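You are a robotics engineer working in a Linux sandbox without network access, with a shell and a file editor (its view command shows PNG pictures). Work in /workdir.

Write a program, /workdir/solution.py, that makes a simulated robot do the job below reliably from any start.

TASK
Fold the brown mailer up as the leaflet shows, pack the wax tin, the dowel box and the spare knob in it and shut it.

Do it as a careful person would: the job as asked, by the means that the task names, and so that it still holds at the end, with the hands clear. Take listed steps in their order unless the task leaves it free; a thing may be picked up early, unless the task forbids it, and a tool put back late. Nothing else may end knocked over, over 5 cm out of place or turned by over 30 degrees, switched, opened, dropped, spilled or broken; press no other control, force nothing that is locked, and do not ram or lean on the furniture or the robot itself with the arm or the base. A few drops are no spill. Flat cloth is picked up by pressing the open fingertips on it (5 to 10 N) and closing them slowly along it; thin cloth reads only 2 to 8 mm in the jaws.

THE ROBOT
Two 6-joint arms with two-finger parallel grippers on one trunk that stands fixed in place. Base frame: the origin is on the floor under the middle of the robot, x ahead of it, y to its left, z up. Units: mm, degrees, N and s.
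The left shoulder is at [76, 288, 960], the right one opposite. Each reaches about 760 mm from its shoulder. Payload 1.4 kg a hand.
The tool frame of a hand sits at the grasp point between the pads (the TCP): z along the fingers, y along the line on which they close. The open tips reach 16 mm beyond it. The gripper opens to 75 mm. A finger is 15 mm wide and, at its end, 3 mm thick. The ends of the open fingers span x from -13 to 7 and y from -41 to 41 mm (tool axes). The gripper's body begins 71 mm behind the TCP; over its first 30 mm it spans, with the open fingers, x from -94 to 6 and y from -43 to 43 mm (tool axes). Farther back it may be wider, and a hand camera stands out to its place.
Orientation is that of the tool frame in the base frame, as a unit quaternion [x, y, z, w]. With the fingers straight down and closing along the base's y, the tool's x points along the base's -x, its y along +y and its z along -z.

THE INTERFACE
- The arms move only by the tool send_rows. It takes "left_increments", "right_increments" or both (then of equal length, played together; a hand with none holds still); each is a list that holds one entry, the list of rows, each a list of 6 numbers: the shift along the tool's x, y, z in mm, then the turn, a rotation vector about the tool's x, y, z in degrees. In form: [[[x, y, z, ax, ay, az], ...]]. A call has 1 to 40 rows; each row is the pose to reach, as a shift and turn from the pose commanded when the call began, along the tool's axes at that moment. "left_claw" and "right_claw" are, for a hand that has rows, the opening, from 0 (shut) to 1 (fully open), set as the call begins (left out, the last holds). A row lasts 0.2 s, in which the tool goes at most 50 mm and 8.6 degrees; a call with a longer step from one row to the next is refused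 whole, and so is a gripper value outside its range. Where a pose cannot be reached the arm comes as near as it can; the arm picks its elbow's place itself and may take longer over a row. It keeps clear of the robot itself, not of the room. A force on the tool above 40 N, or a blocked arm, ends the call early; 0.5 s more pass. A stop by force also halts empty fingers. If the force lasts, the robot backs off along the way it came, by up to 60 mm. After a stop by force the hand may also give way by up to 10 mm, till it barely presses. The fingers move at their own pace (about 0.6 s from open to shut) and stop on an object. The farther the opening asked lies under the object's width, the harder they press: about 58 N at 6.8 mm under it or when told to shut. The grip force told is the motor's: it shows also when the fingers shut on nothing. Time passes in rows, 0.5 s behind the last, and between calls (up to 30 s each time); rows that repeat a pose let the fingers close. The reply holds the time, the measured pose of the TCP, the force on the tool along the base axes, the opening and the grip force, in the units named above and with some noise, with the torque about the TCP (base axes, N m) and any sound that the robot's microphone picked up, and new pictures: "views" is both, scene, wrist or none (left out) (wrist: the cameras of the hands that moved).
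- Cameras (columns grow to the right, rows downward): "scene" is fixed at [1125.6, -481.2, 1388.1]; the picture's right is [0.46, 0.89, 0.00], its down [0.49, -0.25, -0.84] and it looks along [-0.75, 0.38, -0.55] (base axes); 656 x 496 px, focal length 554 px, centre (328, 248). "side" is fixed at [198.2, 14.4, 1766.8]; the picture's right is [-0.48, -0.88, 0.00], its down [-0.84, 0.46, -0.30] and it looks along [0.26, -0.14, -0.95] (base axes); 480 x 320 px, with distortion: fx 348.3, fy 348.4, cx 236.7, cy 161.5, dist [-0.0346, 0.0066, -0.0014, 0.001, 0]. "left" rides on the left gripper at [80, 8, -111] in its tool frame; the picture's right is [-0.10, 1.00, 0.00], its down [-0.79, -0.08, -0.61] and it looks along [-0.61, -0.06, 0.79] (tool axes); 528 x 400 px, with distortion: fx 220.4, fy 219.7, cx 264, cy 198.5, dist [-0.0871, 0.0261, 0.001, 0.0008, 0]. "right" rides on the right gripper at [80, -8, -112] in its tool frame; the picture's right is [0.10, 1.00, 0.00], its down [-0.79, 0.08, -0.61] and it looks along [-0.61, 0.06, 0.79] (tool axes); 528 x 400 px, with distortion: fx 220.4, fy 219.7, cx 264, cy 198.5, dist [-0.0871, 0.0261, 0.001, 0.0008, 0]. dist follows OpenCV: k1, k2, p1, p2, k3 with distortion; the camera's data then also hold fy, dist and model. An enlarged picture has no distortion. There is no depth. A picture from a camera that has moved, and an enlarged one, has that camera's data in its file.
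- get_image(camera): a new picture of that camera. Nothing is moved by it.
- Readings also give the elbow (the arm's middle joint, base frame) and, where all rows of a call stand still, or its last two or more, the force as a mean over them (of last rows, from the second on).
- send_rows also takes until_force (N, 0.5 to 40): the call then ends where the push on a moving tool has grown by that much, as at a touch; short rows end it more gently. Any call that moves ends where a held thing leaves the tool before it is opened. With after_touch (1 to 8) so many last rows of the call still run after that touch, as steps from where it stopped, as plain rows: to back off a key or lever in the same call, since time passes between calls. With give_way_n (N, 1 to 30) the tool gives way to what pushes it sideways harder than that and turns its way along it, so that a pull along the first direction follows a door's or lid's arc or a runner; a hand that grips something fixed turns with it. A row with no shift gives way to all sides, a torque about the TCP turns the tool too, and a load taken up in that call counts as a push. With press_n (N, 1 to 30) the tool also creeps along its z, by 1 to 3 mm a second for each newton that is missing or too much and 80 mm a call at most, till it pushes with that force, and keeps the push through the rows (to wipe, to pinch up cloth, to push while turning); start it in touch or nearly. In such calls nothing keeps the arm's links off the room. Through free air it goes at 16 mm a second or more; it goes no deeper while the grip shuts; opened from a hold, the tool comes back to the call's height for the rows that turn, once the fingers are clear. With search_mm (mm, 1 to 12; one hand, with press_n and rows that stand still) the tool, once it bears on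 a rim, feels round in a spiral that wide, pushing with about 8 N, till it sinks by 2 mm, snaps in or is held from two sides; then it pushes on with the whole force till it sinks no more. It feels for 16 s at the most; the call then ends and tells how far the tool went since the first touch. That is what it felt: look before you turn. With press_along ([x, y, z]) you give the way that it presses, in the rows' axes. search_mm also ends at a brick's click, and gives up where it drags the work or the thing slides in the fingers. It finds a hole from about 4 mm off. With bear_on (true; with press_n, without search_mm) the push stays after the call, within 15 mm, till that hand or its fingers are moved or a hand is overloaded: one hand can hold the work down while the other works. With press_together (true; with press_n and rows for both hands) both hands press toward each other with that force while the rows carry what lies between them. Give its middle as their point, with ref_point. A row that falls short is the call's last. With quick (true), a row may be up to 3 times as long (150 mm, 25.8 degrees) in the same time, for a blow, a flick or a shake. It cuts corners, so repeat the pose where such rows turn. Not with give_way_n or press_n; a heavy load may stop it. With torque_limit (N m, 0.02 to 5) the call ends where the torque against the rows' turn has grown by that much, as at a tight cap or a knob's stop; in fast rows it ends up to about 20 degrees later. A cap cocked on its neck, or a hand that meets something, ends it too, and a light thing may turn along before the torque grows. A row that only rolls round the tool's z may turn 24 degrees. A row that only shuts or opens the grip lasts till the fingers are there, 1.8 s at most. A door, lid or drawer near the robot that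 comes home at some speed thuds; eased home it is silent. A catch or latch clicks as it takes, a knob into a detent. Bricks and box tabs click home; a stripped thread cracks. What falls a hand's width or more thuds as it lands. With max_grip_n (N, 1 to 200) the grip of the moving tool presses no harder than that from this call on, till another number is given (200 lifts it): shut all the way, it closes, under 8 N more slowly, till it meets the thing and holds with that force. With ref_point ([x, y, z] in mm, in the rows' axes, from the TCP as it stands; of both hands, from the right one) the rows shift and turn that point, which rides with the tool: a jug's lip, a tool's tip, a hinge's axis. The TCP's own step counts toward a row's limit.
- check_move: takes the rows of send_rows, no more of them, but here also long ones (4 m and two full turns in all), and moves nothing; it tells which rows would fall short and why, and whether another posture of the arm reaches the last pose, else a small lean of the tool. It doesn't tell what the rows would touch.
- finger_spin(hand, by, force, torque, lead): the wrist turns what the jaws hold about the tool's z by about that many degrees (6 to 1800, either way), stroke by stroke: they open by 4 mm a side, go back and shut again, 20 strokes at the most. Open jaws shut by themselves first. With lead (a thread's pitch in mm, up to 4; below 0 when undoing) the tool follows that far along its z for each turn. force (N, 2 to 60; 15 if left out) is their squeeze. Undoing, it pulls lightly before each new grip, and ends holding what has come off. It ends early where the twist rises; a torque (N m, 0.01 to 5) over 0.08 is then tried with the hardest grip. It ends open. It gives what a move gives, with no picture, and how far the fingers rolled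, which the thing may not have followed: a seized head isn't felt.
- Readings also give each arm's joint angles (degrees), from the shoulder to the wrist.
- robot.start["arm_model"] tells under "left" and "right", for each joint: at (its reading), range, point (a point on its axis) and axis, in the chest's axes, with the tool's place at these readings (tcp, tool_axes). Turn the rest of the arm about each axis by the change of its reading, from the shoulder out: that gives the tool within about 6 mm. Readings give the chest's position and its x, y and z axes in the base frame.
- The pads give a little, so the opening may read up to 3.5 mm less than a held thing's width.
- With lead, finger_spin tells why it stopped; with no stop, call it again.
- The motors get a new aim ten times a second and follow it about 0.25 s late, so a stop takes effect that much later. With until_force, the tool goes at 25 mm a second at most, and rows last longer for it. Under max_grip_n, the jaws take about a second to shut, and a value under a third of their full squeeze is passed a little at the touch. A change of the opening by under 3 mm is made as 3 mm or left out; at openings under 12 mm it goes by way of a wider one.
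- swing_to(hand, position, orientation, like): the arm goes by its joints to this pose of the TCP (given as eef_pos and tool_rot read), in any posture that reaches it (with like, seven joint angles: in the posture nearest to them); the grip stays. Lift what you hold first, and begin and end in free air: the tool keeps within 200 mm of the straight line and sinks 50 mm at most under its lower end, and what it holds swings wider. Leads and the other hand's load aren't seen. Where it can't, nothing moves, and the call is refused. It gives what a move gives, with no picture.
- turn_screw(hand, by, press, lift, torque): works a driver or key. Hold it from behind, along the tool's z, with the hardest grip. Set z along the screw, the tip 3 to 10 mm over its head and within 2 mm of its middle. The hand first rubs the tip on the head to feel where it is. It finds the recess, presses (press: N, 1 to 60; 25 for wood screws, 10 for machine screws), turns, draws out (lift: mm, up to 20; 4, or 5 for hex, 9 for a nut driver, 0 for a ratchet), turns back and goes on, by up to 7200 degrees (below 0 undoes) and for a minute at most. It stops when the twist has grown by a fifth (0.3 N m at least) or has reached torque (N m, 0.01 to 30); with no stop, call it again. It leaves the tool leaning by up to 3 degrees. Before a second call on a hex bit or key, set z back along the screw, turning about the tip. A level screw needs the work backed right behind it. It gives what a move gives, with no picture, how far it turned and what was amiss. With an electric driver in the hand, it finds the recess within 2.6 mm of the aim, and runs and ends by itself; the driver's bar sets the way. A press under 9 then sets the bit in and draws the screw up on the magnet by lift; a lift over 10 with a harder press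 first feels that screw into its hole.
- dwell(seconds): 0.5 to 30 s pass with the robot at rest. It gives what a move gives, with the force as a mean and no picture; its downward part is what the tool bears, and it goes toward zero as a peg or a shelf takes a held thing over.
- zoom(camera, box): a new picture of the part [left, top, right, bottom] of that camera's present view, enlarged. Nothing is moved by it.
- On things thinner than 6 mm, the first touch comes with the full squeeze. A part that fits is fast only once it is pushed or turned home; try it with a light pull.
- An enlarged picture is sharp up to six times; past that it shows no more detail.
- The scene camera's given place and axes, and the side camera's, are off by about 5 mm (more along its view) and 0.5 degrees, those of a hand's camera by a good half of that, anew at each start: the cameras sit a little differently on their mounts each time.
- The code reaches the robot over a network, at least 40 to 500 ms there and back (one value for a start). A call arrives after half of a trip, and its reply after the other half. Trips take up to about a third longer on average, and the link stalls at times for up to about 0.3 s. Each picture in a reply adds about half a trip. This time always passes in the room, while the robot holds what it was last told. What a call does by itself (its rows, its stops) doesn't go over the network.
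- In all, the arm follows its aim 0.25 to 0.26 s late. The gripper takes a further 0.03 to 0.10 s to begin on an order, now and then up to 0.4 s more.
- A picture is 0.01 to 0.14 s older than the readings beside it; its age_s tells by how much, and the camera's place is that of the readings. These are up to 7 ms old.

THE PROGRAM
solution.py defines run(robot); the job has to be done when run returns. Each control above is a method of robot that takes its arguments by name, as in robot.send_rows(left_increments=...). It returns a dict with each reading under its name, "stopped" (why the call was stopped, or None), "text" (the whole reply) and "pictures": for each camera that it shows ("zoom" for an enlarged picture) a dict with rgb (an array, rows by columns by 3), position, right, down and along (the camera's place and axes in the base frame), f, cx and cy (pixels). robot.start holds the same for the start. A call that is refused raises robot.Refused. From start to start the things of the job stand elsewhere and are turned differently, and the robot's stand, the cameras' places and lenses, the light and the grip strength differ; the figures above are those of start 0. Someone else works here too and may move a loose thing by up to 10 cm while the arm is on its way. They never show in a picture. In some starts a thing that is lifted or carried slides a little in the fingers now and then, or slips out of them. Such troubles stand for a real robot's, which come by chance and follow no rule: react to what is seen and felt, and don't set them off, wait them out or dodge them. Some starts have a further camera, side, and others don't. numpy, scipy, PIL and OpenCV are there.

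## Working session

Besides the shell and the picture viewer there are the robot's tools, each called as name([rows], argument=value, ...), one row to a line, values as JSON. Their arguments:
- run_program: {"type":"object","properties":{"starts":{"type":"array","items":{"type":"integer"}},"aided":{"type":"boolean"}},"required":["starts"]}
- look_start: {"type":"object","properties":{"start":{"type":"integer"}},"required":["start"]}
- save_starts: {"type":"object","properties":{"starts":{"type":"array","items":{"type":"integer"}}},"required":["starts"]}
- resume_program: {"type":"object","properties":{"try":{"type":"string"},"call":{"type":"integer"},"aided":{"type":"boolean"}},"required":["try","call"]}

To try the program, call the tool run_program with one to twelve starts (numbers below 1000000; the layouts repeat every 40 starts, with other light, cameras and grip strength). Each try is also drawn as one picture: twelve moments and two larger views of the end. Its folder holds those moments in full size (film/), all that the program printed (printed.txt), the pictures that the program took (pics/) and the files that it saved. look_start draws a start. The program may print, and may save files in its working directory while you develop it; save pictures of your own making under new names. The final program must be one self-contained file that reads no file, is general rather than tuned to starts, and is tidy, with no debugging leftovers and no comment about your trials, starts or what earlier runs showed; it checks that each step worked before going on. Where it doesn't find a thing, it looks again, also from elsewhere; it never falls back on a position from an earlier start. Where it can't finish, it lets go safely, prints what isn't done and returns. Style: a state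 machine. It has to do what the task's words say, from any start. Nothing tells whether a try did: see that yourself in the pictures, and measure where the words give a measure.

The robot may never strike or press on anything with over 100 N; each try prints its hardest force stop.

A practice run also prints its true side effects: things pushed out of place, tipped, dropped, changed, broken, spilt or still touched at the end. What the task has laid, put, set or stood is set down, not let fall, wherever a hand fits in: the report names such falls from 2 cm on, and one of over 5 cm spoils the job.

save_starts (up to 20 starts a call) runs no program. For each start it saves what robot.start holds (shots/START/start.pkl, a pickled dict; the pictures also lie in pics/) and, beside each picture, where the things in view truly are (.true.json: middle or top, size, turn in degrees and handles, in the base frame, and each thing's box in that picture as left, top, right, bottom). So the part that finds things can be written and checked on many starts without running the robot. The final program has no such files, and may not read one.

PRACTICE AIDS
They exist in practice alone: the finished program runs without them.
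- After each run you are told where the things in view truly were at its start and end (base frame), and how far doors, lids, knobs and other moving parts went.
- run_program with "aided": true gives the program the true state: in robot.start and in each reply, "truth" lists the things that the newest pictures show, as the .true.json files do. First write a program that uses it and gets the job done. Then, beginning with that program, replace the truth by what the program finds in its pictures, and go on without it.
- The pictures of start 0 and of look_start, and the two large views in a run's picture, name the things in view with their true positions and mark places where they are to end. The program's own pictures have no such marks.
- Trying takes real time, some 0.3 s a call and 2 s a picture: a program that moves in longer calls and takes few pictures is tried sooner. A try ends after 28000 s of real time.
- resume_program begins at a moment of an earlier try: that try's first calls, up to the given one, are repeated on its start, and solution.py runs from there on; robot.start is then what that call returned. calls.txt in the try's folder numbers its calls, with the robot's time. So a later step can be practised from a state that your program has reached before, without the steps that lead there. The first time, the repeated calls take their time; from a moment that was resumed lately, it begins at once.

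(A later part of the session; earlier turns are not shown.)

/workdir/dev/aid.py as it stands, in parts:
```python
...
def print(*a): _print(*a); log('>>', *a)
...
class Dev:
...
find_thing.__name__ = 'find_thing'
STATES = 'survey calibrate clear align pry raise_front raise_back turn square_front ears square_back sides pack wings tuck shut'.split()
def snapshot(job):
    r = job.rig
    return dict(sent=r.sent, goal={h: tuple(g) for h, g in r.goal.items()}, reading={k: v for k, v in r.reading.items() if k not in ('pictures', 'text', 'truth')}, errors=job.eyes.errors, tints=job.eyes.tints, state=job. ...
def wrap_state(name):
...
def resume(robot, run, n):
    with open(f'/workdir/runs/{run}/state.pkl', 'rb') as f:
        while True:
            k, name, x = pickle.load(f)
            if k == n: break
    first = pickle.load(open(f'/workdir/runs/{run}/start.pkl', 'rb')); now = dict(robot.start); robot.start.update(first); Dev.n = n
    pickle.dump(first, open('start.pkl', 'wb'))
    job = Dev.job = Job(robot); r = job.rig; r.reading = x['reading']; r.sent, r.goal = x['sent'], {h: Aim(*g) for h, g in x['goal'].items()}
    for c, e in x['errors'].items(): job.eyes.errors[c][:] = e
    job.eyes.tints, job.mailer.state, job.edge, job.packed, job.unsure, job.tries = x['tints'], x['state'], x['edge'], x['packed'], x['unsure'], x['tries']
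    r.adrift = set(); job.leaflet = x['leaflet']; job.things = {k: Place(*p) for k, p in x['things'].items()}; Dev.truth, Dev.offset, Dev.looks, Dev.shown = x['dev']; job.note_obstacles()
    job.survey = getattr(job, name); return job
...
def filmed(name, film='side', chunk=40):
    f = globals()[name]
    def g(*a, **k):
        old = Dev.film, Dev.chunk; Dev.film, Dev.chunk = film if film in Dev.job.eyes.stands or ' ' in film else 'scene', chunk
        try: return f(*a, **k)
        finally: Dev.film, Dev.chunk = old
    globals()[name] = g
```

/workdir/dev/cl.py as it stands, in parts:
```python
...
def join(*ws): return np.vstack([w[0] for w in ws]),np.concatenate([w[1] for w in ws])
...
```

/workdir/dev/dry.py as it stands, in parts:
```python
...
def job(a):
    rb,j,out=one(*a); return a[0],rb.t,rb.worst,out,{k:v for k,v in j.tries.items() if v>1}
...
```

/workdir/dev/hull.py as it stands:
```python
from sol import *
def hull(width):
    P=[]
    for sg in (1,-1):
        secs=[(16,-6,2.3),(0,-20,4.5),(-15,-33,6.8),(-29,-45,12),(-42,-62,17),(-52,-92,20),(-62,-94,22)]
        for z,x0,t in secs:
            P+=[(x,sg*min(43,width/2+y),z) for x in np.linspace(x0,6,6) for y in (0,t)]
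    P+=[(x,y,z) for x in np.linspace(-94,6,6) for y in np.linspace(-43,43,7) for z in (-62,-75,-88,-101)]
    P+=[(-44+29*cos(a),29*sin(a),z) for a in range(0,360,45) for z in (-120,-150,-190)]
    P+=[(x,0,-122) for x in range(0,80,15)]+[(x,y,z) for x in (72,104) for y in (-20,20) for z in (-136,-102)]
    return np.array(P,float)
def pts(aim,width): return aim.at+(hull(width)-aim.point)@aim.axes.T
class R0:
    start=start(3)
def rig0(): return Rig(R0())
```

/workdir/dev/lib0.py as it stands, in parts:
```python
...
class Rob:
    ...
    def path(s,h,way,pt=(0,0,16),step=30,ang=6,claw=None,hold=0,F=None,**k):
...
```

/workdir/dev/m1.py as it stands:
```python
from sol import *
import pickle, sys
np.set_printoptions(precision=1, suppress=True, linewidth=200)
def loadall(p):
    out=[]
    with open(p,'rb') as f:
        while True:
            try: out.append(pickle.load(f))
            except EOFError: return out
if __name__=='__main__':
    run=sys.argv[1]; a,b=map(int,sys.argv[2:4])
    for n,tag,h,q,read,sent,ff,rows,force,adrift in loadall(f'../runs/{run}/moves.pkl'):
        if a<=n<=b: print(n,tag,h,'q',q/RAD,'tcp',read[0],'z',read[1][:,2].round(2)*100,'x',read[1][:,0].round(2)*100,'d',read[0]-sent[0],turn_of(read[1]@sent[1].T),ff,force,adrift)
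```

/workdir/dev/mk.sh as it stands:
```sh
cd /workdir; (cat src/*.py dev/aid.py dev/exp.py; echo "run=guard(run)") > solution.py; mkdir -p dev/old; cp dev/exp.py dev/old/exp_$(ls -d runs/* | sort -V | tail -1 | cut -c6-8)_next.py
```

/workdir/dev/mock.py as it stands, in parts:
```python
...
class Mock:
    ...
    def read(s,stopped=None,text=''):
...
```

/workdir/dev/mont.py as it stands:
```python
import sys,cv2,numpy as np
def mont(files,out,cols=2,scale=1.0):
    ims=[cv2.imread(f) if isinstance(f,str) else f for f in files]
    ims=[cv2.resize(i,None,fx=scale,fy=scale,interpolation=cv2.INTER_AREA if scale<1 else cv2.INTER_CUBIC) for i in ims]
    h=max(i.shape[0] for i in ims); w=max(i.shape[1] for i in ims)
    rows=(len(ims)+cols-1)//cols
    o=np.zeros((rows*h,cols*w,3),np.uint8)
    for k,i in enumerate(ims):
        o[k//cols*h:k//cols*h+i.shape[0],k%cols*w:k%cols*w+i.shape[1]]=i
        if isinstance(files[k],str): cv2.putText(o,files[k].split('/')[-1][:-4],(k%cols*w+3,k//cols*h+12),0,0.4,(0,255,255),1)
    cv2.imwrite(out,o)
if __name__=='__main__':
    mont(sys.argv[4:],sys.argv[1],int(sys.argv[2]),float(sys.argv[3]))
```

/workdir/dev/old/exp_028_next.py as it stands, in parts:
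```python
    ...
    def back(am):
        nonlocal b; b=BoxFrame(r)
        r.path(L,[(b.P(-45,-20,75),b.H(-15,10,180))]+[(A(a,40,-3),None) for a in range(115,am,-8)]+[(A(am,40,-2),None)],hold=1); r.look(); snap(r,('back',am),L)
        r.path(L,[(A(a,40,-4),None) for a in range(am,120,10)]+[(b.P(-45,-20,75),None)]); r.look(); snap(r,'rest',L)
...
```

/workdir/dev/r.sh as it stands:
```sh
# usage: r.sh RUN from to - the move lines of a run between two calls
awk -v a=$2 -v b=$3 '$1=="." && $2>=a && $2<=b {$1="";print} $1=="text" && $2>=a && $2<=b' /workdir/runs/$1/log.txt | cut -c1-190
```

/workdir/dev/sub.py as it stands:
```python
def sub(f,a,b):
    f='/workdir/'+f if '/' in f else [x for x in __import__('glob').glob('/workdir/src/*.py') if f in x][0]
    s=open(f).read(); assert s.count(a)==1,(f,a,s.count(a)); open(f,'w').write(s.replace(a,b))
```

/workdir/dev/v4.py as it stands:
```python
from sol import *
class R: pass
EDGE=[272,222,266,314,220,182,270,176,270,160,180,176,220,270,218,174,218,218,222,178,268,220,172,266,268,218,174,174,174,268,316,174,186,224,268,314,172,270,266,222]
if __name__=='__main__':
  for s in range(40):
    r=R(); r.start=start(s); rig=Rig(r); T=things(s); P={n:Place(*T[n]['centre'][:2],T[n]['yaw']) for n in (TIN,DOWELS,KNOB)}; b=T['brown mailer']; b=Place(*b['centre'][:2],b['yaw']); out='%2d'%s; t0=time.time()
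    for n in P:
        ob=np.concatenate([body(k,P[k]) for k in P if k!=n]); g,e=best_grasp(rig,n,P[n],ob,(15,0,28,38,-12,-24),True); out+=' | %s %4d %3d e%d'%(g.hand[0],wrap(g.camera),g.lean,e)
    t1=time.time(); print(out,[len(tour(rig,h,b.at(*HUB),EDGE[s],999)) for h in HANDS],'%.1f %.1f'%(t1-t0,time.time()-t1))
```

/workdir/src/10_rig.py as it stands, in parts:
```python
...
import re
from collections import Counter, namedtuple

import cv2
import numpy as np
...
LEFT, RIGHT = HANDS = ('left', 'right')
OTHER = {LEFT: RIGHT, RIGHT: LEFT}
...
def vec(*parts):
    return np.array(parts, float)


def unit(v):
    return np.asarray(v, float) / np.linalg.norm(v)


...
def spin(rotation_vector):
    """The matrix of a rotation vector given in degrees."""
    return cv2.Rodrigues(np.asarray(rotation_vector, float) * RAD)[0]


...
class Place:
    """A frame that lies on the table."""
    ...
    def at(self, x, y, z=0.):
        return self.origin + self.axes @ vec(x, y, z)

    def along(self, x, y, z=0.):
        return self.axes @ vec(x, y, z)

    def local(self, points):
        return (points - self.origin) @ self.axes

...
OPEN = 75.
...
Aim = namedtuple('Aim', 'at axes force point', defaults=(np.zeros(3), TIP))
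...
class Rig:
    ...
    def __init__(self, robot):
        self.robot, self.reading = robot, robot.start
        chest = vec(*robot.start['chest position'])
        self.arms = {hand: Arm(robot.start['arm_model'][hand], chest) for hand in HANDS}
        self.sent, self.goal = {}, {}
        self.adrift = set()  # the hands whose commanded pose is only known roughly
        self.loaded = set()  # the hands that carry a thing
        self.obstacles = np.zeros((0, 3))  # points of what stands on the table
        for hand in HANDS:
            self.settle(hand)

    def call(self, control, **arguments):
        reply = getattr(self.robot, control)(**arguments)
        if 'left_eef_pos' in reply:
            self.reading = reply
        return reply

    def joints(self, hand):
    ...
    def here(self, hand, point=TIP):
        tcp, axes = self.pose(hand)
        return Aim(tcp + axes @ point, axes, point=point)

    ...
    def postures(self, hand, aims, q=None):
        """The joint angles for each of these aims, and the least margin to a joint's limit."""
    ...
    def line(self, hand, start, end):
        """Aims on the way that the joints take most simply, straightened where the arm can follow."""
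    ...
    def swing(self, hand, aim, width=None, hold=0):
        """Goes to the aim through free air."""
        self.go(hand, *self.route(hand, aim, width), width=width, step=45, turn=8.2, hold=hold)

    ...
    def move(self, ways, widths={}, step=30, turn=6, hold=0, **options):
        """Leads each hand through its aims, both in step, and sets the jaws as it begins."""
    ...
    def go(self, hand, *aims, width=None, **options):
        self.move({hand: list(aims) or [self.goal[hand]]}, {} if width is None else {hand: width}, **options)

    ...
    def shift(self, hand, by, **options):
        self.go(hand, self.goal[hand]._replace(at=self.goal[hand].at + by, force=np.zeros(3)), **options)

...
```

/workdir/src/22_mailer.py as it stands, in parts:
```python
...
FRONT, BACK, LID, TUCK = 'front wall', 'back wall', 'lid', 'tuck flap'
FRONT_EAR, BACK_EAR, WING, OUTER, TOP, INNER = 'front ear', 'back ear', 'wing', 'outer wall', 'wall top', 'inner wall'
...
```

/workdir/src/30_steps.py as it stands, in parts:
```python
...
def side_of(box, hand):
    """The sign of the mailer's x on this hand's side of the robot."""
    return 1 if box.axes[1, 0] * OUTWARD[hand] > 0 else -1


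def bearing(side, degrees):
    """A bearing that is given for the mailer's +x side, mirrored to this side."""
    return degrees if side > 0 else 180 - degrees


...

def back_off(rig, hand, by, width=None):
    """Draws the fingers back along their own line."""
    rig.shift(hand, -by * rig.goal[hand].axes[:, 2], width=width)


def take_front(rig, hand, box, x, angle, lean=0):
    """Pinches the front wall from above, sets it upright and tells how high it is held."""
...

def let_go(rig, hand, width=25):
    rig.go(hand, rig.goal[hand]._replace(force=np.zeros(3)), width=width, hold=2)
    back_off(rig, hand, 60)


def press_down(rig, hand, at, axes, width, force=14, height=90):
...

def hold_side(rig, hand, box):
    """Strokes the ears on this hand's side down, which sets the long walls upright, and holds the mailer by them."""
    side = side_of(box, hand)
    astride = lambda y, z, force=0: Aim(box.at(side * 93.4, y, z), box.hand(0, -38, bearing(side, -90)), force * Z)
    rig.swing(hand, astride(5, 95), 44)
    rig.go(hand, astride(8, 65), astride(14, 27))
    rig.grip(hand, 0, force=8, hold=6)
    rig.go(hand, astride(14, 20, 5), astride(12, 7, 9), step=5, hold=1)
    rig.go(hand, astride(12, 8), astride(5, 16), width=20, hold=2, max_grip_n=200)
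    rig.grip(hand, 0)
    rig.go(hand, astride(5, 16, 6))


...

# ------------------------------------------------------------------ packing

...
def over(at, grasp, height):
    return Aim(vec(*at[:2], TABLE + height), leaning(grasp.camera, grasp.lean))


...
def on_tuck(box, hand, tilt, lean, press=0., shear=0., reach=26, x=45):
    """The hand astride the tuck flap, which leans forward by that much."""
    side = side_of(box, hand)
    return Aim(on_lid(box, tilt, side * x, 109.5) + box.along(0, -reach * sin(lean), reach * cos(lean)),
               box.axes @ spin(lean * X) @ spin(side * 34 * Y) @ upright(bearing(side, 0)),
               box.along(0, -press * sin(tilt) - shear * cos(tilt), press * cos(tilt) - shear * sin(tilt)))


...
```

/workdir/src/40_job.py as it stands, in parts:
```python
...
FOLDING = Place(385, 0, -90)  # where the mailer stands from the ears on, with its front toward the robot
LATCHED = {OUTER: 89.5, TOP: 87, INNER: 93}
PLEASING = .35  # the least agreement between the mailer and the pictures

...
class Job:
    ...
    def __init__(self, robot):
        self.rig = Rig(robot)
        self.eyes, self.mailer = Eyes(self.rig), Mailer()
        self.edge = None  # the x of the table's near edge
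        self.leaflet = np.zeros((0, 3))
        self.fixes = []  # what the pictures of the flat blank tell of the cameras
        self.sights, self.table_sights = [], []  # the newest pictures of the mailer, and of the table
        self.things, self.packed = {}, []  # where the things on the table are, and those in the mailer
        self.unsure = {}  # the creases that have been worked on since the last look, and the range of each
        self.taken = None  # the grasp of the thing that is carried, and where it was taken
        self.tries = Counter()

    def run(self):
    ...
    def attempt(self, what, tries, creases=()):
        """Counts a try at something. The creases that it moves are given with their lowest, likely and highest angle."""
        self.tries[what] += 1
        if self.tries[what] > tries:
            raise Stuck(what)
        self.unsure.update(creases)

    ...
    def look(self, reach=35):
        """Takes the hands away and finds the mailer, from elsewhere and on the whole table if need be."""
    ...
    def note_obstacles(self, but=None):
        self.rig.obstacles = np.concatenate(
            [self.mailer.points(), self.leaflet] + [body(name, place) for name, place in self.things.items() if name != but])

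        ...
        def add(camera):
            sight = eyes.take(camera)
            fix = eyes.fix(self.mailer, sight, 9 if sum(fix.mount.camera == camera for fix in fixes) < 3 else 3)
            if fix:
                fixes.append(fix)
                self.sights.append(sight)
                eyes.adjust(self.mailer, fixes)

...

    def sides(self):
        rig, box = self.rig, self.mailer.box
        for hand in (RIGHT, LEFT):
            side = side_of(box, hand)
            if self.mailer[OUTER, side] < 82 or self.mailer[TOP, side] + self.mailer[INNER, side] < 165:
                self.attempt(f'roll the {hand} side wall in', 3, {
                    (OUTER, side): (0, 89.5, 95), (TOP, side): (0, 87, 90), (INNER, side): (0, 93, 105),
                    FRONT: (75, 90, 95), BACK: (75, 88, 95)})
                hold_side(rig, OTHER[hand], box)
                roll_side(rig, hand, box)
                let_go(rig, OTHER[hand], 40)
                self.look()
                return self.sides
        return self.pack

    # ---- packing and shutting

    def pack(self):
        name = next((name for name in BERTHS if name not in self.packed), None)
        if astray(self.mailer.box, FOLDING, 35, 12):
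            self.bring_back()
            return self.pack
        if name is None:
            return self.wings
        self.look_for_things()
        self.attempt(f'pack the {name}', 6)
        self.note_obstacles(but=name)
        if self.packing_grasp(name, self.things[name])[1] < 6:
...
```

View /tmp/a.png

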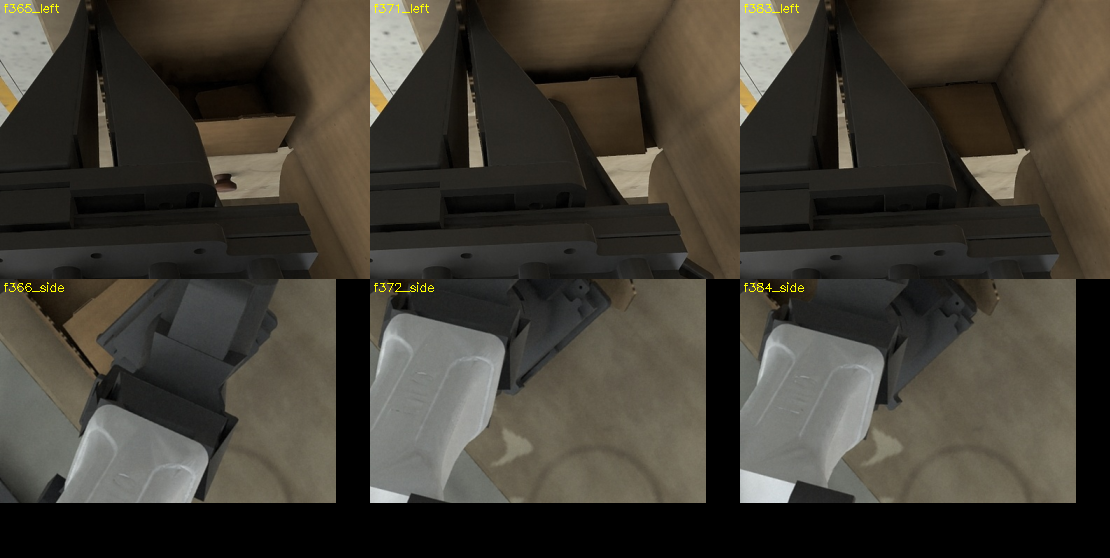

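```bash
cd /workdir/runs/069_start3; python ../../dev/mont.py /tmp/a.png 3 0.7 f362_side.jpg f368_side.jpg f374_side.jpg f361_scene.jpg f367_scene.jpg f373_scene.jpg f382_scene.jpg f422_scene.jpg f425_scene.jpg
```

```text
(no output)
```

View /tmp/a.png

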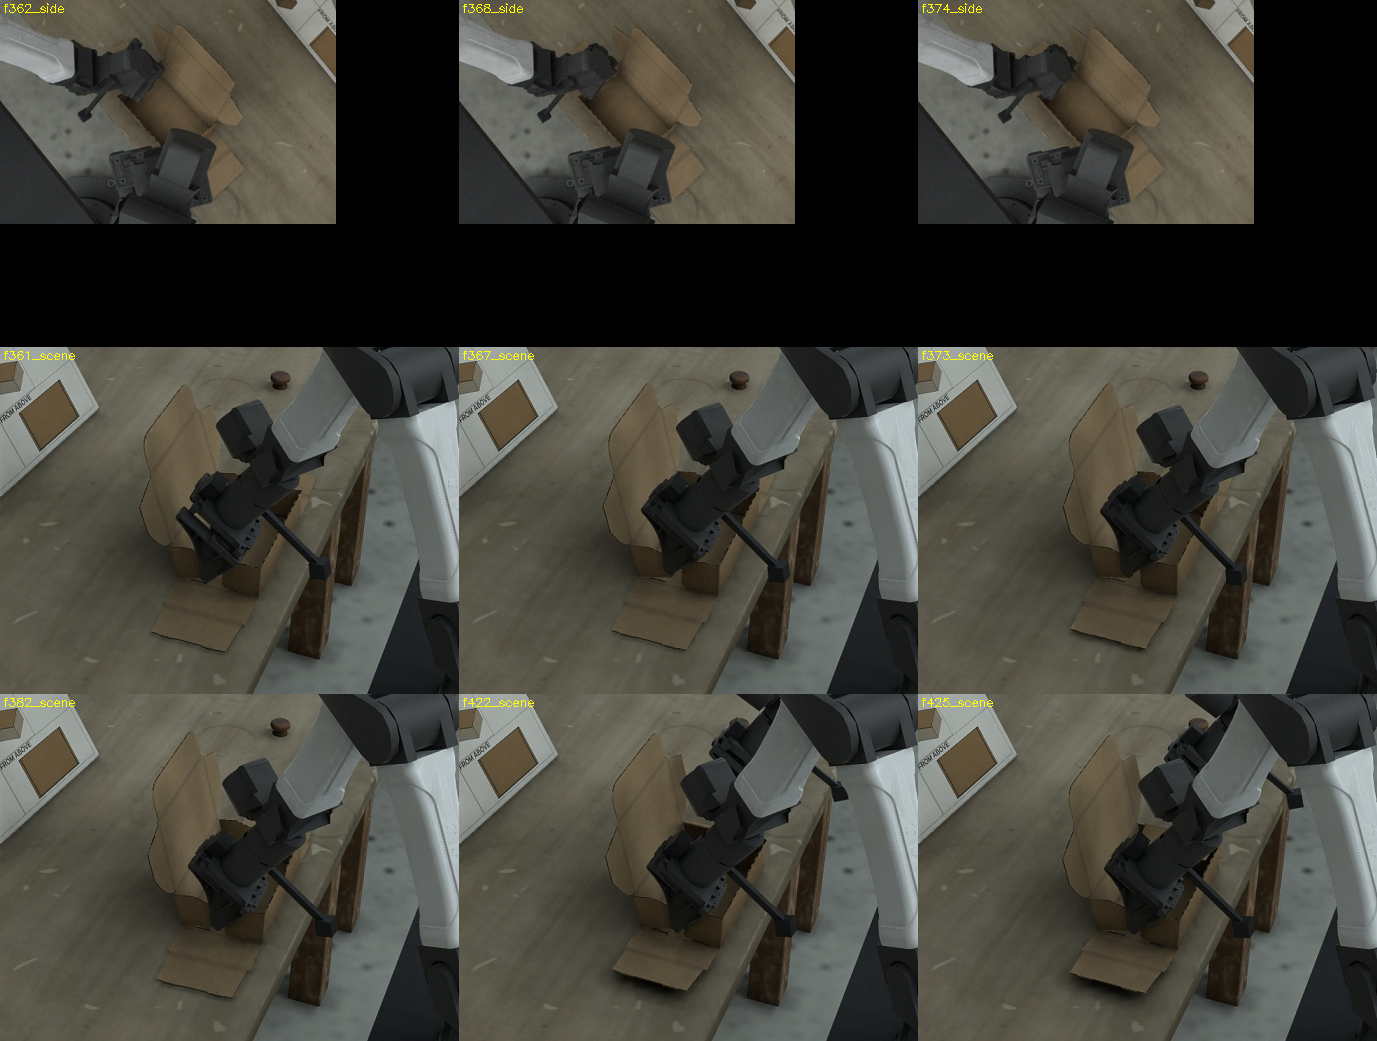

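```bash
cd /workdir; grep -h "heard" runs/068_start*/log.txt | cut -c1-200; python - <<'EOF'
import sys,re; sys.path.insert(0,'dev')
from sub import sub
s=open('src/30_steps.py').read()
a=s.index('def hold_side'); b=s.index('# ------------------------------------------------------------------ packing')
s=s[:a]+'''def hold_back_upright(rig, hand, box, wall):
    """Pinches the back ear on this hand's side and turns the back wall upright by it."""
    side, crease = side_of(box, hand), box.at(0, 56, .8)

    def turned(aim, by):
        turn = spin(box.along(by, 0))
        return Aim(crease + turn @ (aim.at - crease), turn @ aim.axes)

    astride = lambda y, z: turned(Aim(box.at(side * 93.4, y, z), box.hand(0, -44, bearing(side, -90))), wall - 90)
    rig.swing(hand, astride(0, 95), 40)
    rig.go(hand, astride(12, 62), astride(28, 24), hold=1)
    rig.grip(hand, 0)
    held = rig.here(hand)
    rig.go(hand, *[turned(held, by) for by in np.linspace(0, 88.5 - wall, 4)], hold=1)


def hold_side(rig, hand, box):
    """Clamps both ears, or the finished wall, on this hand's side, which holds the mailer and its long walls."""
    side = side_of(box, hand)
    astride = lambda y, z, force=0: Aim(box.at(side * 93.4, y, z), box.hand(0, -38, bearing(side, -90)), force * Z)
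    rig.swing(hand, astride(0, 95), 44)
    rig.go(hand, astride(4, 65), astride(7, 17), hold=1)
    rig.grip(hand, 0)
    rig.go(hand, astride(7, 17, 6))


def at_side(box, hand, x, z, outward, offset, forward=34):
    """The hand at the side wall, leaning outward, with the point that lies so far toward its inner finger at x, z."""
    side = side_of(box, hand)
    return Aim(box.at(side * x, -14, z), box.hand(side * outward, -forward, bearing(side, -90)),
               point=vec(0, side * offset, 16))


def raise_side(rig, hand, box):
    """The other hand tips the mailer, and this one gets under the flat side panel and pushes it up and over."""
    side, helper, tip = side_of(box, hand), OTHER[hand], partial(at_side, box, hand)
    level = rig.goal[helper]
    edge, roll = box.at(-side * 95.7, 0), spin(box.along(0, -side * 24))
    rig.go(helper, Aim(edge + roll @ (level.at - edge), roll @ level.axes, level.force))
    rig.swing(hand, tip(235, 110, 62, 0, 10), 0)
    rig.go(hand, tip(225, 50, 65, 0, 10), tip(152, 44, 65, 0, 12))
    rig.move({hand: [tip(134, 42, 60, 0, 20)], helper: [level]})
    rig.go(hand, tip(122, 48, 50, 0, 28), tip(112, 56, 40, 0))
    rig.go(hand, tip(108, 64, 35, 15), tip(101, 76, 30, 15), width=30)
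    rig.go(hand, tip(87, 78, 27, 15), tip(76, 70, 25, 15), tip(71, 57, 22, 15), step=12)


def raise_side_again(rig, hand, box):
    """One finger pushes the half rolled side wall upright, and the other then presses its inner part down."""
    tip = partial(at_side, box, hand)
    rig.swing(hand, tip(190, 90, 55, -23, 20), 46)
    rig.go(hand, tip(175, 30, 55, -23, 20), tip(130, 30, 55, -23, 26), tip(100, 37, 52, -23), step=15)
    rig.go(hand, tip(99, 42, 36, -23), step=12)
    rig.go(hand, tip(71, 57, 22, 15), width=30, step=6, turn=4)


def latch_side(rig, hand, box):
    """Presses the inner wall down and pinches it home. Tells whether its tabs were heard to go in."""
    tip, clicks = partial(at_side, box, hand), rig.clicks
    rig.go(hand, tip(70, 42, 10, 15), tip(71, 24, 0, 15), step=12)
    rig.go(hand, tip(93, 23, 0, 0), width=0, step=4, hold=3, max_grip_n=200)
    for grip, height in ((12, 18), (8, 14), (5, 10)):
        if rig.clicks < clicks + 2:
            rig.go(hand, tip(93, height, 0, 0)._replace(force=12 * Z), width=0, step=2, hold=3, max_grip_n=grip)
    rig.go(hand, rig.goal[hand]._replace(force=np.zeros(3)), width=25, hold=2, max_grip_n=200)
    back_off(rig, hand, 70)
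    return rig.clicks > clicks


'''+s[b:]
open('src/30_steps.py','w').write(s)
sub('10_','from collections import Counter, namedtuple\n','from collections import Counter, namedtuple\nfrom functools import partial\n')
sub('10_','''        self.obstacles = np.zeros((0, 3))  # points of what stands on the table
''','''        self.obstacles = np.zeros((0, 3))  # points of what stands on the table
        self.clicks = 0  # how many have been heard
''')
sub('10_','''            self.reading = reply
''','''            self.reading = reply
        self.clicks += ''.join(re.findall('heard:.*', reply['text'])).count('click')
''')
s=open('src/40_job.py').read()
a=s.index('    def sides(self)'); b=s.index('    # ---- packing and shutting')
s=s[:a]+'''    def sides(self):
        """Rolls the side walls in. One that stands by itself after its tabs have clicked is done."""
        rig, mailer, box = self.rig, self.mailer, self.mailer.box
        for hand in (RIGHT, LEFT):
            side, what = side_of(box, hand), f'roll the {hand} side wall in'
            rolled = mailer[TOP, side] + mailer[INNER, side]
            if mailer[OUTER, side] > 82 and (hand in self.clicked or (self.tries[what] > 1 and rolled > 165)):
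                mailer[TOP, side], mailer[INNER, side] = 87, 92
                continue
            self.attempt(what, 4, {(OUTER, side): (0, 89.5, 95), (INNER, side): (-60, 92, 100),
                                   FRONT: (75, 89, 93), BACK: (65, 88, 93)})
            loose = mailer[OUTER, -side] < 82 and mailer[OUTER, side] < 30
            if loose:
                hold_back_upright(rig, hand, box, mailer[BACK])
            hold_side(rig, OTHER[hand], box)
            if loose:
                let_go(rig, hand, 40)
            (raise_side if mailer[OUTER, side] < 30 else raise_side_again)(rig, hand, box)
            mailer[TOP, side] = 87
            if latch_side(rig, hand, box):
                self.clicked.add(hand)
            let_go(rig, OTHER[hand], 40)
            self.look()
            return self.sides
        return self.pack

'''+s[b:]
s=s.replace("LATCHED = {OUTER: 89.5, TOP: 87, INNER: 93}\n","")
s=s.replace("        self.tries = Counter()\n","        self.clicked = set()  # the sides on which the tabs have been heard to go in\n        self.tries = Counter()\n")
open('src/40_job.py','w').write(s)
EOF
cat dev/dry.py
```

```text
   text 340  heard: click, click
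   text 367  heard: click, click
   text 105 stopped in row 7 (right hand): the held thing left the tool; the commanded pose is now the measured one heard: thud
"""Kinematic dry run of the state machine: reach, arm-arm, beam, leaflet and table clearance."""
import sol, sys, collections
from sol import *
from v4 import EDGE
LEAF=pickle.load(open("/workdir/dev/leaf.pkl","rb")); LEAF[33]=(696,-150,0)
LIM=5
class Refused(Exception): pass
class Fake:
    Refused=Refused
    def __init__(s,n,rng):
        s.start=dict(start(n)); s.rng=rng; s.edge=EDGE[n%40]; s.t=0; s.worst={}; s.r={k:v for k,v in s.start.items() if k not in ('pictures','arm_model')}
        s.arms={h:Arm(s.start['arm_model'][h],vec(*s.start['chest position'])) for h in HANDS}; s.held={}
        s.cmd={h:(vec(*s.r[h+'_eef_pos']),Rotation.from_quat(s.r[h+'_tool_rot']).as_matrix()) for h in HANDS}; s.q={h:vec(*s.r[h+'_joint angles'])[JOINTS]*RAD for h in HANDS}
    def note(s,kind,v,lim):
        f=sys._getframe(1); names=[]
        while f: names.append(f.f_code.co_name); f=f.f_back
        names=[n for n in names if n not in ('note','send_rows','call','play','move','go','<module>','run','one','<lambda>','grip','shift')]
        key=(kind,'<'.join(names[:3]))
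        if v<lim: s.worst[key]=min(s.worst.get(key,999),v)
        return names
    def balls(s,h):
        a=s.job.rig.arms[h]; q2=s.q[h]
        m,r=a.balls(q2,s.r[h+'_gripper_width']); p=a.forward(q2)[3]
        return np.r_[m,np.linspace(p[1],p[2],5)[1:-1]],np.r_[r,[38]*3]
    def send_rows(s,**k):
        hands=[h for h in HANDS if h+'_increments' in k]; base=dict(s.cmd); n=len(k[hands[0]+'_increments'][0]); assert n<=40
        for h in hands:
            if h+'_claw' in k: s.r[h+'_gripper_width']=max(75*k[h+'_claw'],s.held.get(h,0))
        for i in range(n):
            for h in hands:
                row=vec(*k[h+'_increments'][0][i]); new=base[h][0]+base[h][1]@row[:3],base[h][1]@spin(row[3:])
                assert np.linalg.norm(new[0]-s.cmd[h][0])<50.01 and np.linalg.norm(turn_of(new[1].T@s.cmd[h][1]))<8.61
                s.cmd[h]=new; q,m=s.arms[h].inverse(*new,s.q[h]); m=s.arms[h].margin(q) if m else -99; s.note('jump',-np.abs(q-s.q[h]).max()/RAD,-35); s.q[h]=q; L=s.arms[h].limits; names=s.note('limit %s j%d'%(h,np.argmin(np.minimum(q-L[:,0],L[:,1]-q))),m,LIM)
            B={h:s.balls(h) for h in HANDS}
            s.note('arms',(cdist(B[LEFT][0],B[RIGHT][0])-B[LEFT][1][:,None]-B[RIGHT][1]).min(),8)
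            for h in hands:
                m,r=B[h]; d=(np.linalg.norm(m-np.clip(m,*BEAM),axis=1)-r)[:-3]; s.note('beam %s b%d'%(h,d.argmin()),d.min(),5)
                s.note('table',(m[6:,2]-r[6:]).min()-TABLE,-25*('push_front_up' in names))
                s.note('leaflet',(cdist(m,s.job.leaflet).min(1)-r).min(),12)
                if 'swing' in names or 'swing_apart' in names:
                    ob=s.job.rig.obstacles
                    if len(ob): s.note('things',(cdist(m,ob).min(1)-r).min(),0)
        s.t+=.2*n+.7
        for h in hands:
            s.r[h+'_eef_pos'],s.r[h+'_tool_rot']=s.cmd[h][0],Rotation.from_matrix(s.cmd[h][1]).as_quat(); j=np.zeros(7); j[JOINTS]=s.q[h]/RAD; s.r[h+'_joint angles']=j
        return dict(s.r,stopped=None,text='click')
    def swing_to(s,**k): return dict(s.r,stopped=None,text='')
    def dwell(s,seconds): s.t+=seconds; return dict(s.r,stopped=None,text='')
class FEyes:
    stands=[]
    def take(s,c): return None
class Dry(Job):
    def survey(j):
        j.edge=j.rig.robot.edge; j.note_obstacles()
        for h in HANDS:
            j.rig.park(OTHER[h])
            for aim in tour(j.rig,h,j.mailer.box.at(*HUB))+[lookout(h)]: j.rig.swing(h,aim,OPEN,hold=2)
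        j.rig.swing_apart({h:lookout(h) for h in HANDS}); return j.clear
    def glance(j,hands,reach=35):
        rng=j.rig.robot.rng
        for c,(_,l,_) in j.unsure.items(): j.mailer[c]=max(l,min(j.mailer[c],20)+8) if c==FRONT and l<15 else l+rng.uniform(-3,3)
        if len(hands)>1: j.mailer.state[:3]+=rng.normal(0,1,3)*(vec(8,8,2) if j.mailer[BACK]<45 or abs(j.mailer[FRONT]-42)<5 else vec(2,2,.7))
        j.unsure={}; j.note_obstacles(); return True
def one(n,skip=False):
    rng=np.random.default_rng(n); rb=Fake(n%40,rng); j=rb.job=Dry(rb); j.eyes=FEyes(); T=things(n%40); P={k:Place(*T[k]['centre'][:2],T[k]['yaw'] if k==DOWELS else 0) for k in BERTHS}
    b=T['brown mailer']; j.mailer.box=Place(*b['centre'][:2],b['yaw'])
    for h in HANDS: j.rig.arms[h].errors[:]=rng.normal(0,1,24)*ARM_DOUBT*.6; j.rig.settle(h)
    lf=Place(*LEAF[n%40]); j.leaflet=lf.origin+on_leaflet(np.linspace(-215,215,19),np.linspace(0,300,13))@lf.axes.T
    last=[None]; out=[]
    def ft(name,sights,near=None,reach=0): last[0]=name; return P[name]
    def pu(rig,at,g): rb.held[g.hand]=g.across-1; last.append((g.camera,P[last[0]].yaw,last[0])); _pu(rig,at,g)
    def sd(rig,at,g): c,y,nm=last[-1]; _sd(rig,at,g); rb.held[g.hand]=0; P[nm]=Place(*at[:2],y+g.camera-c if nm==DOWELS else 0)
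    sol.find_thing,sol.pick_up,sol.set_down=ft,pu,sd; sol.print=lambda s: out.append(s)
    class S:
        def project(s,p): return p
    sol.bare_table=lambda s:None; sol.sample=lambda im,p,o=0:(p[:,0]>rb.edge)*1.; j.eyes.take=lambda c:S()
    if skip: j.edge=rb.edge; j.survey=j.clear; j.note_obstacles()
    if skip=='late':
        j.survey=j.square_front; j.mailer.box=Place(FOLDING.origin[0]+rng.uniform(-15,15),rng.uniform(-15,15),-90+rng.uniform(-6,6)); j.mailer[FRONT]=42; j.mailer[BACK]=71
        P.update({TIN:Place(430,440,0),KNOB:Place(430,-440,0),DOWELS:Place(520,-420,200)}); j.things=dict(P); j.note_obstacles()
    j.run(); return rb,j,out
_pu,_sd=sol.pick_up,sol.set_down
def job(a):
    rb,j,out=one(*a); return a[0],rb.t,rb.worst,out,{k:v for k,v in j.tries.items() if v>1}
if __name__=='__main__':
    from multiprocessing import Pool
    W=collections.defaultdict(list)
    for n,t,worst,out,tries in Pool(2).imap(job,[(n,sys.argv[2] if len(sys.argv)>2 else '') for n in eval(sys.argv[1])]):
        c=collections.Counter(re.sub(r'\[.*','',o) for o in out if not o.startswith('The mailer is f'))
        if c or tries.get('turn the blank',0)>5: print(n,'e%d t%d'%(EDGE[n%40],t),tries,dict(c),[o for o in out if '[' in o][:1])
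        for k,v in worst.items(): W[k].append((round(v),n))
    for k,v in sorted(W.items()): print(*k,len(v),sorted(v)[:3])
```

```bash
cd /workdir; python - <<'EOF'
import sys; sys.path.insert(0,'dev')
from sub import sub
sub('40_','(INNER, side): (-60, 92, 100)','(INNER, side): (-90, 92, 100)')
sub('dev/dry.py',"text='click')","text='heard: click, click')")
sub('dev/dry.py',"        j.unsure={}; j.note_obstacles(); return True","""        for c in j.unsure:
            if c[0]==OUTER and rng.random()<.3: j.mailer[c]=51; j.mailer[TOP,c[1]]=35; j.mailer[INNER,c[1]]=70
        j.unsure={}; j.note_obstacles(); return True""")
sub('dev/aid.py',"packed=job.packed, unsure","packed=job.packed, clicked=job.clicked, unsure")
sub('dev/aid.py',"    r.adrift = set();","    job.clicked = x.get('clicked', set()); r.adrift = set();")
sub('dev/aid.py'," ears square_back sides"," ears sides")
EOF
cd dev; time python dry.py "range(24)" late
```

```text
3 e314 t368 {} {'In "shut": a hand cannot reach ': 1} ['In "shut": a hand cannot reach [430. 164. 984.].']
13 e270 t369 {} {'In "shut": a hand cannot reach ': 1} ['In "shut": a hand cannot reach [489. 166. 821.].']
15 e174 t362 {} {'In "shut": a hand cannot reach ': 1} ['In "shut": a hand cannot reach [ 499. -150.  961.].']
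beam left b13 back_off<latch_side<sides 15 [(-13, 10), (-10, 0), (-9, 6)]
beam left b13 back_off<let_go<sides 7 [(-7, 6), (-6, 0), (-5, 10)]
beam left b13 swing_apart<look<sides 4 [(-1, 10), (1, 0), (3, 2)]
beam left b9 crease_front<square_front<job 6 [(1, 5), (2, 19), (3, 6)]
beam right b13 back_off<latch_side<sides 13 [(-12, 19), (-9, 18), (-7, 6)]
beam right b13 back_off<let_go<sides 6 [(-5, 18), (-2, 19), (1, 3)]
beam right b13 swing_apart<look<sides 2 [(2, 19), (3, 18)]
limit left j3 swing<fold_wing<wings 2 [(4, 3), (5, 13)]
limit right j2 crease_tuck<tuck<job 5 [(2, 19), (3, 5), (3, 18)]
limit right j3 swing<press_down<pin_side 1 [(5, 22)]
limit right j3 swing<tuck_in<shut 1 [(5, 12)]
real	1m52.912s
user	3m40.093s
sys	0m0.245s
```

```bash
cd /workdir; python - <<'EOF'
import sys; sys.path.insert(0,'dev')
from sub import sub
sub('30_','''def back_off(rig, hand, by, width=None):
    """Draws the fingers back along their own line."""
    rig.shift(hand, -by * rig.goal[hand].axes[:, 2], width=width)


''','')
sub('30_','''def let_go(rig, hand, width=25):
    rig.go(hand, rig.goal[hand]._replace(force=np.zeros(3)), width=width, hold=2)
    back_off(rig, hand, 60)
''','''def let_go(rig, hand, width=25):
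    """Opens the jaws and draws the fingers up and back."""
    rig.go(hand, rig.goal[hand]._replace(force=np.zeros(3)), width=width, hold=2, max_grip_n=200)
    rig.shift(hand, 65 * unit(Z - rig.goal[hand].axes[:, 2]))
''')
sub('30_','''    rig.go(hand, rig.goal[hand]._replace(force=np.zeros(3)), width=25, hold=2, max_grip_n=200)
    back_off(rig, hand, 70)
''','''    let_go(rig, hand)
''')
EOF
grep -n back_off src/*; cd dev; cat > t1.py <<'EOF'
from hull import *
rig=rig0()
def mg(hand,aim):
    (q,),m=rig.postures(hand,[aim]); L=rig.arms[hand].limits
    return '%4.0f j%d'%(m,np.argmin(np.minimum(q-L[:,0],L[:,1]-q)))
for x in (355,370,385,400,415):
  for yaw in (-98,-90,-82):
    box=Place(x,0,yaw); side=side_of(box,RIGHT)
    backing=lambda x,y,z,ly=20,lx=52: Aim(box.at(-side*x,y,z),box.hand(-side*lx,ly,bearing(-side,0)))
    print(x,yaw,[mg(LEFT,backing(*a)) for a in ((150,80,72),(40,72,60),(12,59,44))], [mg(LEFT,backing(*a,12)) for a in ((150,80,72),(40,72,60),(12,59,44))],
      [mg(RIGHT,on_tuck(box,RIGHT,*a)) for a in ((0,0),(-46,74),(10,64))],mg(RIGHT,on_tuck(box,RIGHT,0,12,reach=45,x=150)))
EOF
python t1.py; sh r.sh 068_start12 496 574
```

```text
355 -98 ['   7 j3', '  30 j3', '  33 j4'] ['  20 j3', '  35 j4', '  36 j4'] ['  42 j3', '  14 j3', '  21 j2']   46 j3
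355 -90 ['  24 j3', '  34 j4', '  34 j4'] ['  35 j4', '  36 j4', '  37 j4'] ['  35 j3', '  14 j3', '  18 j2']   41 j3
355 -82 ['  34 j4', '  35 j4', '  36 j4'] ['  35 j4', '  39 j4', '  40 j4'] ['  28 j3', '  16 j3', '  17 j2']   34 j3
370 -98 ['   2 j3', '  26 j3', '  33 j4'] ['  16 j3', '  35 j4', '  36 j4'] ['  40 j3', '  16 j3', '  22 j2']   46 j3
370 -90 ['  21 j3', '  33 j4', '  34 j4'] ['  33 j3', '  36 j4', '  37 j4'] ['  33 j3', '  16 j3', '  20 j2']   40 j3
370 -82 ['  34 j4', '  35 j4', '  36 j4'] ['  35 j4', '  38 j4', '  40 j4'] ['  26 j3', '  18 j3', '  20 j2']   33 j3
385 -98 ['  -5 j3', '  21 j3', '  32 j3'] ['  12 j3', '  35 j4', '  35 j4'] ['  38 j3', '  17 j3', '  24 j2']   45 j3
385 -90 ['  17 j3', '  33 j4', '  34 j4'] ['  30 j3', '  36 j4', '  37 j4'] ['  31 j3', '  18 j3', '  23 j2']   39 j3
385 -82 ['  34 j4', '  35 j4', '  36 j4'] ['  35 j4', '  38 j4', '  40 j4'] ['  23 j3', '  20 j3', '  22 j2']   32 j3
400 -98 [' -99 j3', '  13 j2', '  23 j2'] ['   7 j3', '  32 j3', '  35 j4'] ['  36 j3', '  19 j3', '  27 j2']   45 j3
400 -90 ['  13 j3', '  33 j4', '  34 j4'] ['  27 j3', '  36 j4', '  37 j4'] ['  29 j3', '  20 j3', '  25 j2']   38 j3
400 -82 ['  32 j3', '  34 j4', '  35 j4'] ['  35 j4', '  38 j4', '  39 j4'] ['  20 j3', '  22 j3', '  25 j2']   30 j3
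415 -98 [' -99 j3', '  -9 j2', '  12 j2'] ['   0 j3', '  23 j2', '  32 j2'] ['  34 j3', '  21 j3', '  29 j2']   44 j3
415 -90 ['   8 j3', '  28 j2', '  34 j4'] ['  24 j3', '  36 j4', '  37 j4'] ['  26 j3', '  22 j3', '  27 j2']   37 j3
415 -82 ['  29 j3', '  34 j4', '  35 j4'] ['  35 j4', '  38 j4', '  39 j4'] ['  16 j3', '  24 j3', '  28 j2']   28 j3
 499 take_tuck.go r w60 e[ 1 0 -3] F[-2 -1 -1] 393,-2,-91
 501 take_tuck.grip r w1 e[ 0 0 -3] F[-1 0 0] 394,-2,-91
 503 take_tuck.go r w1 e[ 0 -1 -4] F[-1 0 -1] 394,-3,-91
 505 crease_tuc.take_front l w55 e[ 0 0 -2] F[-1 2 1] 394,-3,-91
 507 crease_tuc.take_front l w55 e[ 1 1 -2] F[-2 1 0] 394,-3,-91
 509 crease_tuc.take_front l w2 e[ 2 1 -2] F[-1 0 2] 394,-3,-91
 511 crease_tuc.take_front l w2 e[ 0 2 -2] F[ 0 0 14] 394,-3,-91
 513 crease_tuc.go l w2 e[1 2 0] F[-2 2 14] 394,-3,-91
 515 crease_tuc.go r w1 e[4 2 3] F[-4 -4 7] 396,-3,-90 bw=84 lid=-35 tf=114
 518 crease_tuc.go r w1 e[ 1 1 -2] F[-1 -2 1] 394,-3,-91 lid=0 tf=64
 520 crease_tuc.go r w30 e[ 1 2 -2] F[0 0 0] 395,-3,-91 lid=-4
 522 crease_tuc.shift r w30 e[2 0 2] F[ 0 1 -1] 395,-3,-91 bw=91
 524 crease_tuc.let_go l w26 e[ 1 1 -2] F[1 0 0] 395,-3,-91
 526 crease_tuc.let_go l w26 e[-2 0 -4] F[ 0 -1 -1] 395,-3,-91
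 535 r w50 [ 85 47 202] F[-2 -1 -1] 395,-3,-91
 537 r w50 [ 18 41 188] F[2 0 1] 395,-3,-91
 539 r w50 [ 18 -10 159] F[2 1 0] 395,-3,-91 lid=16 tf=75
 541 tuck_in.go r w50 e[ 5 1 -1] F[1 0 2] 395,-3,-91 lid=38 tf=92
 544 l w0 [-10 69 44] F[0 0 0] 395,-3,-91
 546 tuck_in.go l w0 e[ 0 -1 -2] F[0 0 0] 395,-3,-91
 548 tuck_in.move r w50 e[5 1 0] F[-1 0 2] l w0 e[-1 0 -2] F[ 1 0 -1] 394,-3,-91 lid=41 tf=109
 550 tuck_in.move r w50 e[ 1 0 -1] F[-2 0 4] l w0 e[-2 -1 -2] F[3 1 0] 394,-2,-91 lid=48 tf=114
 552 r w50 [ 17 -45 55] F[-4 0 3] l w0 [-12 57 42] F[4 1 1] 394,-2,-91 lid=69
 554 tuck_in.move l w0 e[-2 0 -2] F[4 0 1] r w50 e[3 1 0] F[-4 0 2] 394,-2,-91
   text 555 stopped in row 4 (right hand): the held thing left the tool; the commanded pose is now the measured one
 557 tuck_in.move r w50 e[2 1 0] F[-2 -1 2] l w0 e[ 1 -1 -1] F[0 0 1] 395,-2,-91 lid=77 tf=103
 559 tuck_in.go l w0 e[ 1 -4 1] F[-4 0 0] 395,-2,-91
 561 r w75 [ 19 -19 54] F[ 1 -1 3] 376,-2,-98 lid=89 tf=90
 563 tuck_in.go r w75 e[ 0 -5 -5] F[ 0 0 10] 375,-3,-99 lid=91 tf=89
 566 tuck_in.lift_off r w75 e[-1 -4 -4] F[ 0 1 -1] 375,-3,-99
```

```bash
cd /workdir/dev; sh r.sh 068_start12 251 279; sh r.sh 068_start12 397 410;  sh r.sh 068_start3 283 296; python m1.py 068_start3 283 290 | cut -c1-220
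```

```text
 252 bring_back.take_front l w55 e[ 0 1 -2] F[0 0 1]
 253 bring_back.take_front l w55 e[-1 0 -2] F[0 0 0]
 254 bring_back.take_front l w1 e[ 9 -3 3] F[ 0 -1 4]
 255 bring_back.take_front l w1 e[ 0 0 -2] F[ 0 -1 4]
 256 carry.go l w1 e[0 5 0] F[-1 2 1]
 257 bring_back.let_go l w50 e[ 0 3 -1] F[ 0 0 -1]
 258 bring_back.let_go l w50 e[-1 2 -1] F[ 0 0 -1]
 265 pin_side.press_down r w75 e[ 2 -2 -2] F[0 1 0]
 266 pin_side.press_down r w75 e[ 1 -2 0] F[ 0 -2 25]
 268 crease_fro.go l w0 e[1 0 2] F[-3 -1 6]
 269 crease_fro.insist l w0 e[3 0 0] F[-3 -2 5]
 270 crease_fro.insist l w0 e[ 3 -1 0] F[-3 1 4]
 272 crease_fro.go l w0 e[ 0 0 -2] F[ 0 -2 -2]
 273 square_fro.lift_off r w75 e[ 0 1 -4] F[ 0 1 -1]
 398 bring_back.take_front l w55 e[ 0 3 -1] F[-2 1 0]
 399 bring_back.take_front l w55 e[-1 1 -4] F[-1 0 1]
 400 bring_back.take_front l w1 e[-1 2 -4] F[ 0 -1 1]
 401 bring_back.take_front l w1 e[ 0 0 -3] F[-1 1 8]
 402 carry.go l w1 e[ 8 -1 1] F[3 0 7]
 403 bring_back.let_go l w50 e[ 1 0 -2] F[0 0 0]
 404 bring_back.let_go l w50 e[ 1 3 -2] F[-1 -1 0]
 284 bring_back.take_front l w55 e[ 1 -1 -1] F[0 1 1]
 285 bring_back.take_front l w55 e[2 0 0] F[-1 0 1]
 286 bring_back.take_front l w2 e[11 -3 5] F[0 0 4]
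 287 bring_back.take_front l w1 e[ 0 -1 -1] F[0 0 9]
 288 carry.go l w1 e[3 0 1] F[-1 2 4]
 289 bring_back.let_go l w50 e[ 1 0 -2] F[0 1 0]
 290 bring_back.let_go l w50 e[ 1 -1 -2] F[ 1 -1 -2]
284 bring_back.take_front left q [ 31.7 -12.  152.4  13.8  95.7 -71. ] tcp [309.  214.1 849.3] z [ 42. -14. -90.] x [21. 98. -6.] d [ 1.1 -1.2 -0.7] [-0.4  0.1  0.2] [0. 0. 0.] [0.5 1.  1.3] False
285 bring_back.take_front left q [ 29.8  12.6 153.7 -12.2  95.1 -72.9] tcp [335.7 207.3 775.7] z [ 42. -14. -90.] x [21. 98. -5.] d [ 1.7 -0.5 -0.2] [-0.2  0.   0.2] [0. 0. 0.] [-1.3  0.1  0.9] False
286 bring_back.take_front left q [ 29.9  12.6 153.6 -14.2  96.  -73.1] tcp [344.1 204.8 780.9] z [ 46. -14. -88.] x [21. 98. -5.] d [10.1 -3.   5. ] [-0.5 -2.3  0.3] [0. 0. 0.] [-0.1 -0.5  3.8] False
287 bring_back.take_front left q [ 25.5  25.9 120.9  31.3  89.  -76.2] tcp [363.  199.8 783.9] z [   2.   -3. -100.] x [20. 98. -2.] d [4.4 2.3 2.8] [ 1.4 -1.2  0.2] [0. 0. 8.] [ 0.  -0.2  9. ] False
288 carry.go left q [ 49.4  42.   92.1  43.8  89.3 -37.4] tcp [331.8  21.2 787.1] z [   2.   -4. -100.] x [ -5. 100.  -4.] d [ 2.5 -0.2  1.1] [ 0.4 -0.5  0.1] [0. 0. 0.] [-0.8  2.2  4. ] False
289 bring_back.let_go left q [ 49.3  42.5  91.9  43.8  88.8 -37.4] tcp [330.7  20.6 784.5] z [   1.   -4. -100.] x [ -6. 100.  -4.] d [ 1.4 -0.8 -1.5] [0.3 0.  0.3] [0. 0. 0.] [-0.3  0.7 -0.1] False
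290 bring_back.let_go left q [ 49.3  36.6  87.1  54.5  88.8 -37.5] tcp [330.3  21.5 844.2] z [   0.   -4. -100.] x [ -6. 100.  -4.] d [ 0.8 -0.9 -1.8] [0.2 0.1 0.2] [0. 0. 0.] [ 0.6 -1.2 -2. ] False
```

```bash
cd /workdir; python - <<'EOF'
import sys; sys.path.insert(0,'dev')
from sub import sub
sub('30_','''    at, axes = box.local(aim.at), box.axes.T @ aim.axes
''','''    at, axes = box.local(aim.at) + 2.5 * Z, box.axes.T @ aim.axes
''')
sub('30_','''        return Aim(box.at(-side * x, y, z), box.hand(-side * 52, 20, bearing(-side, 0)), force)
''','''        return Aim(box.at(-side * x, y, z), box.hand(-side * 52, 20 if x < 100 else 8, bearing(-side, 0)), force)
''')
sub('40_','''        let_go(self.rig, hand, 50)
''','''        let_go(self.rig, hand, OPEN)
''')
sub('40_','''        let_go(rig, LEFT, 50)
''','''        let_go(rig, LEFT, OPEN)
''')
EOF
cat > dev/exp.py <<'EOF'
def run(robot):
    for n in ('hold_back_upright', 'hold_side'): filmed(n, 'scene side', 40)
    for n in ('raise_side', 'raise_side_again', 'latch_side'): filmed(n, 'side', 40)
    Dev.stop = 'pack'
    resume(robot, '068_start3', 355).run()
EOF
sh dev/mk.sh
```

```text
(no output)
```

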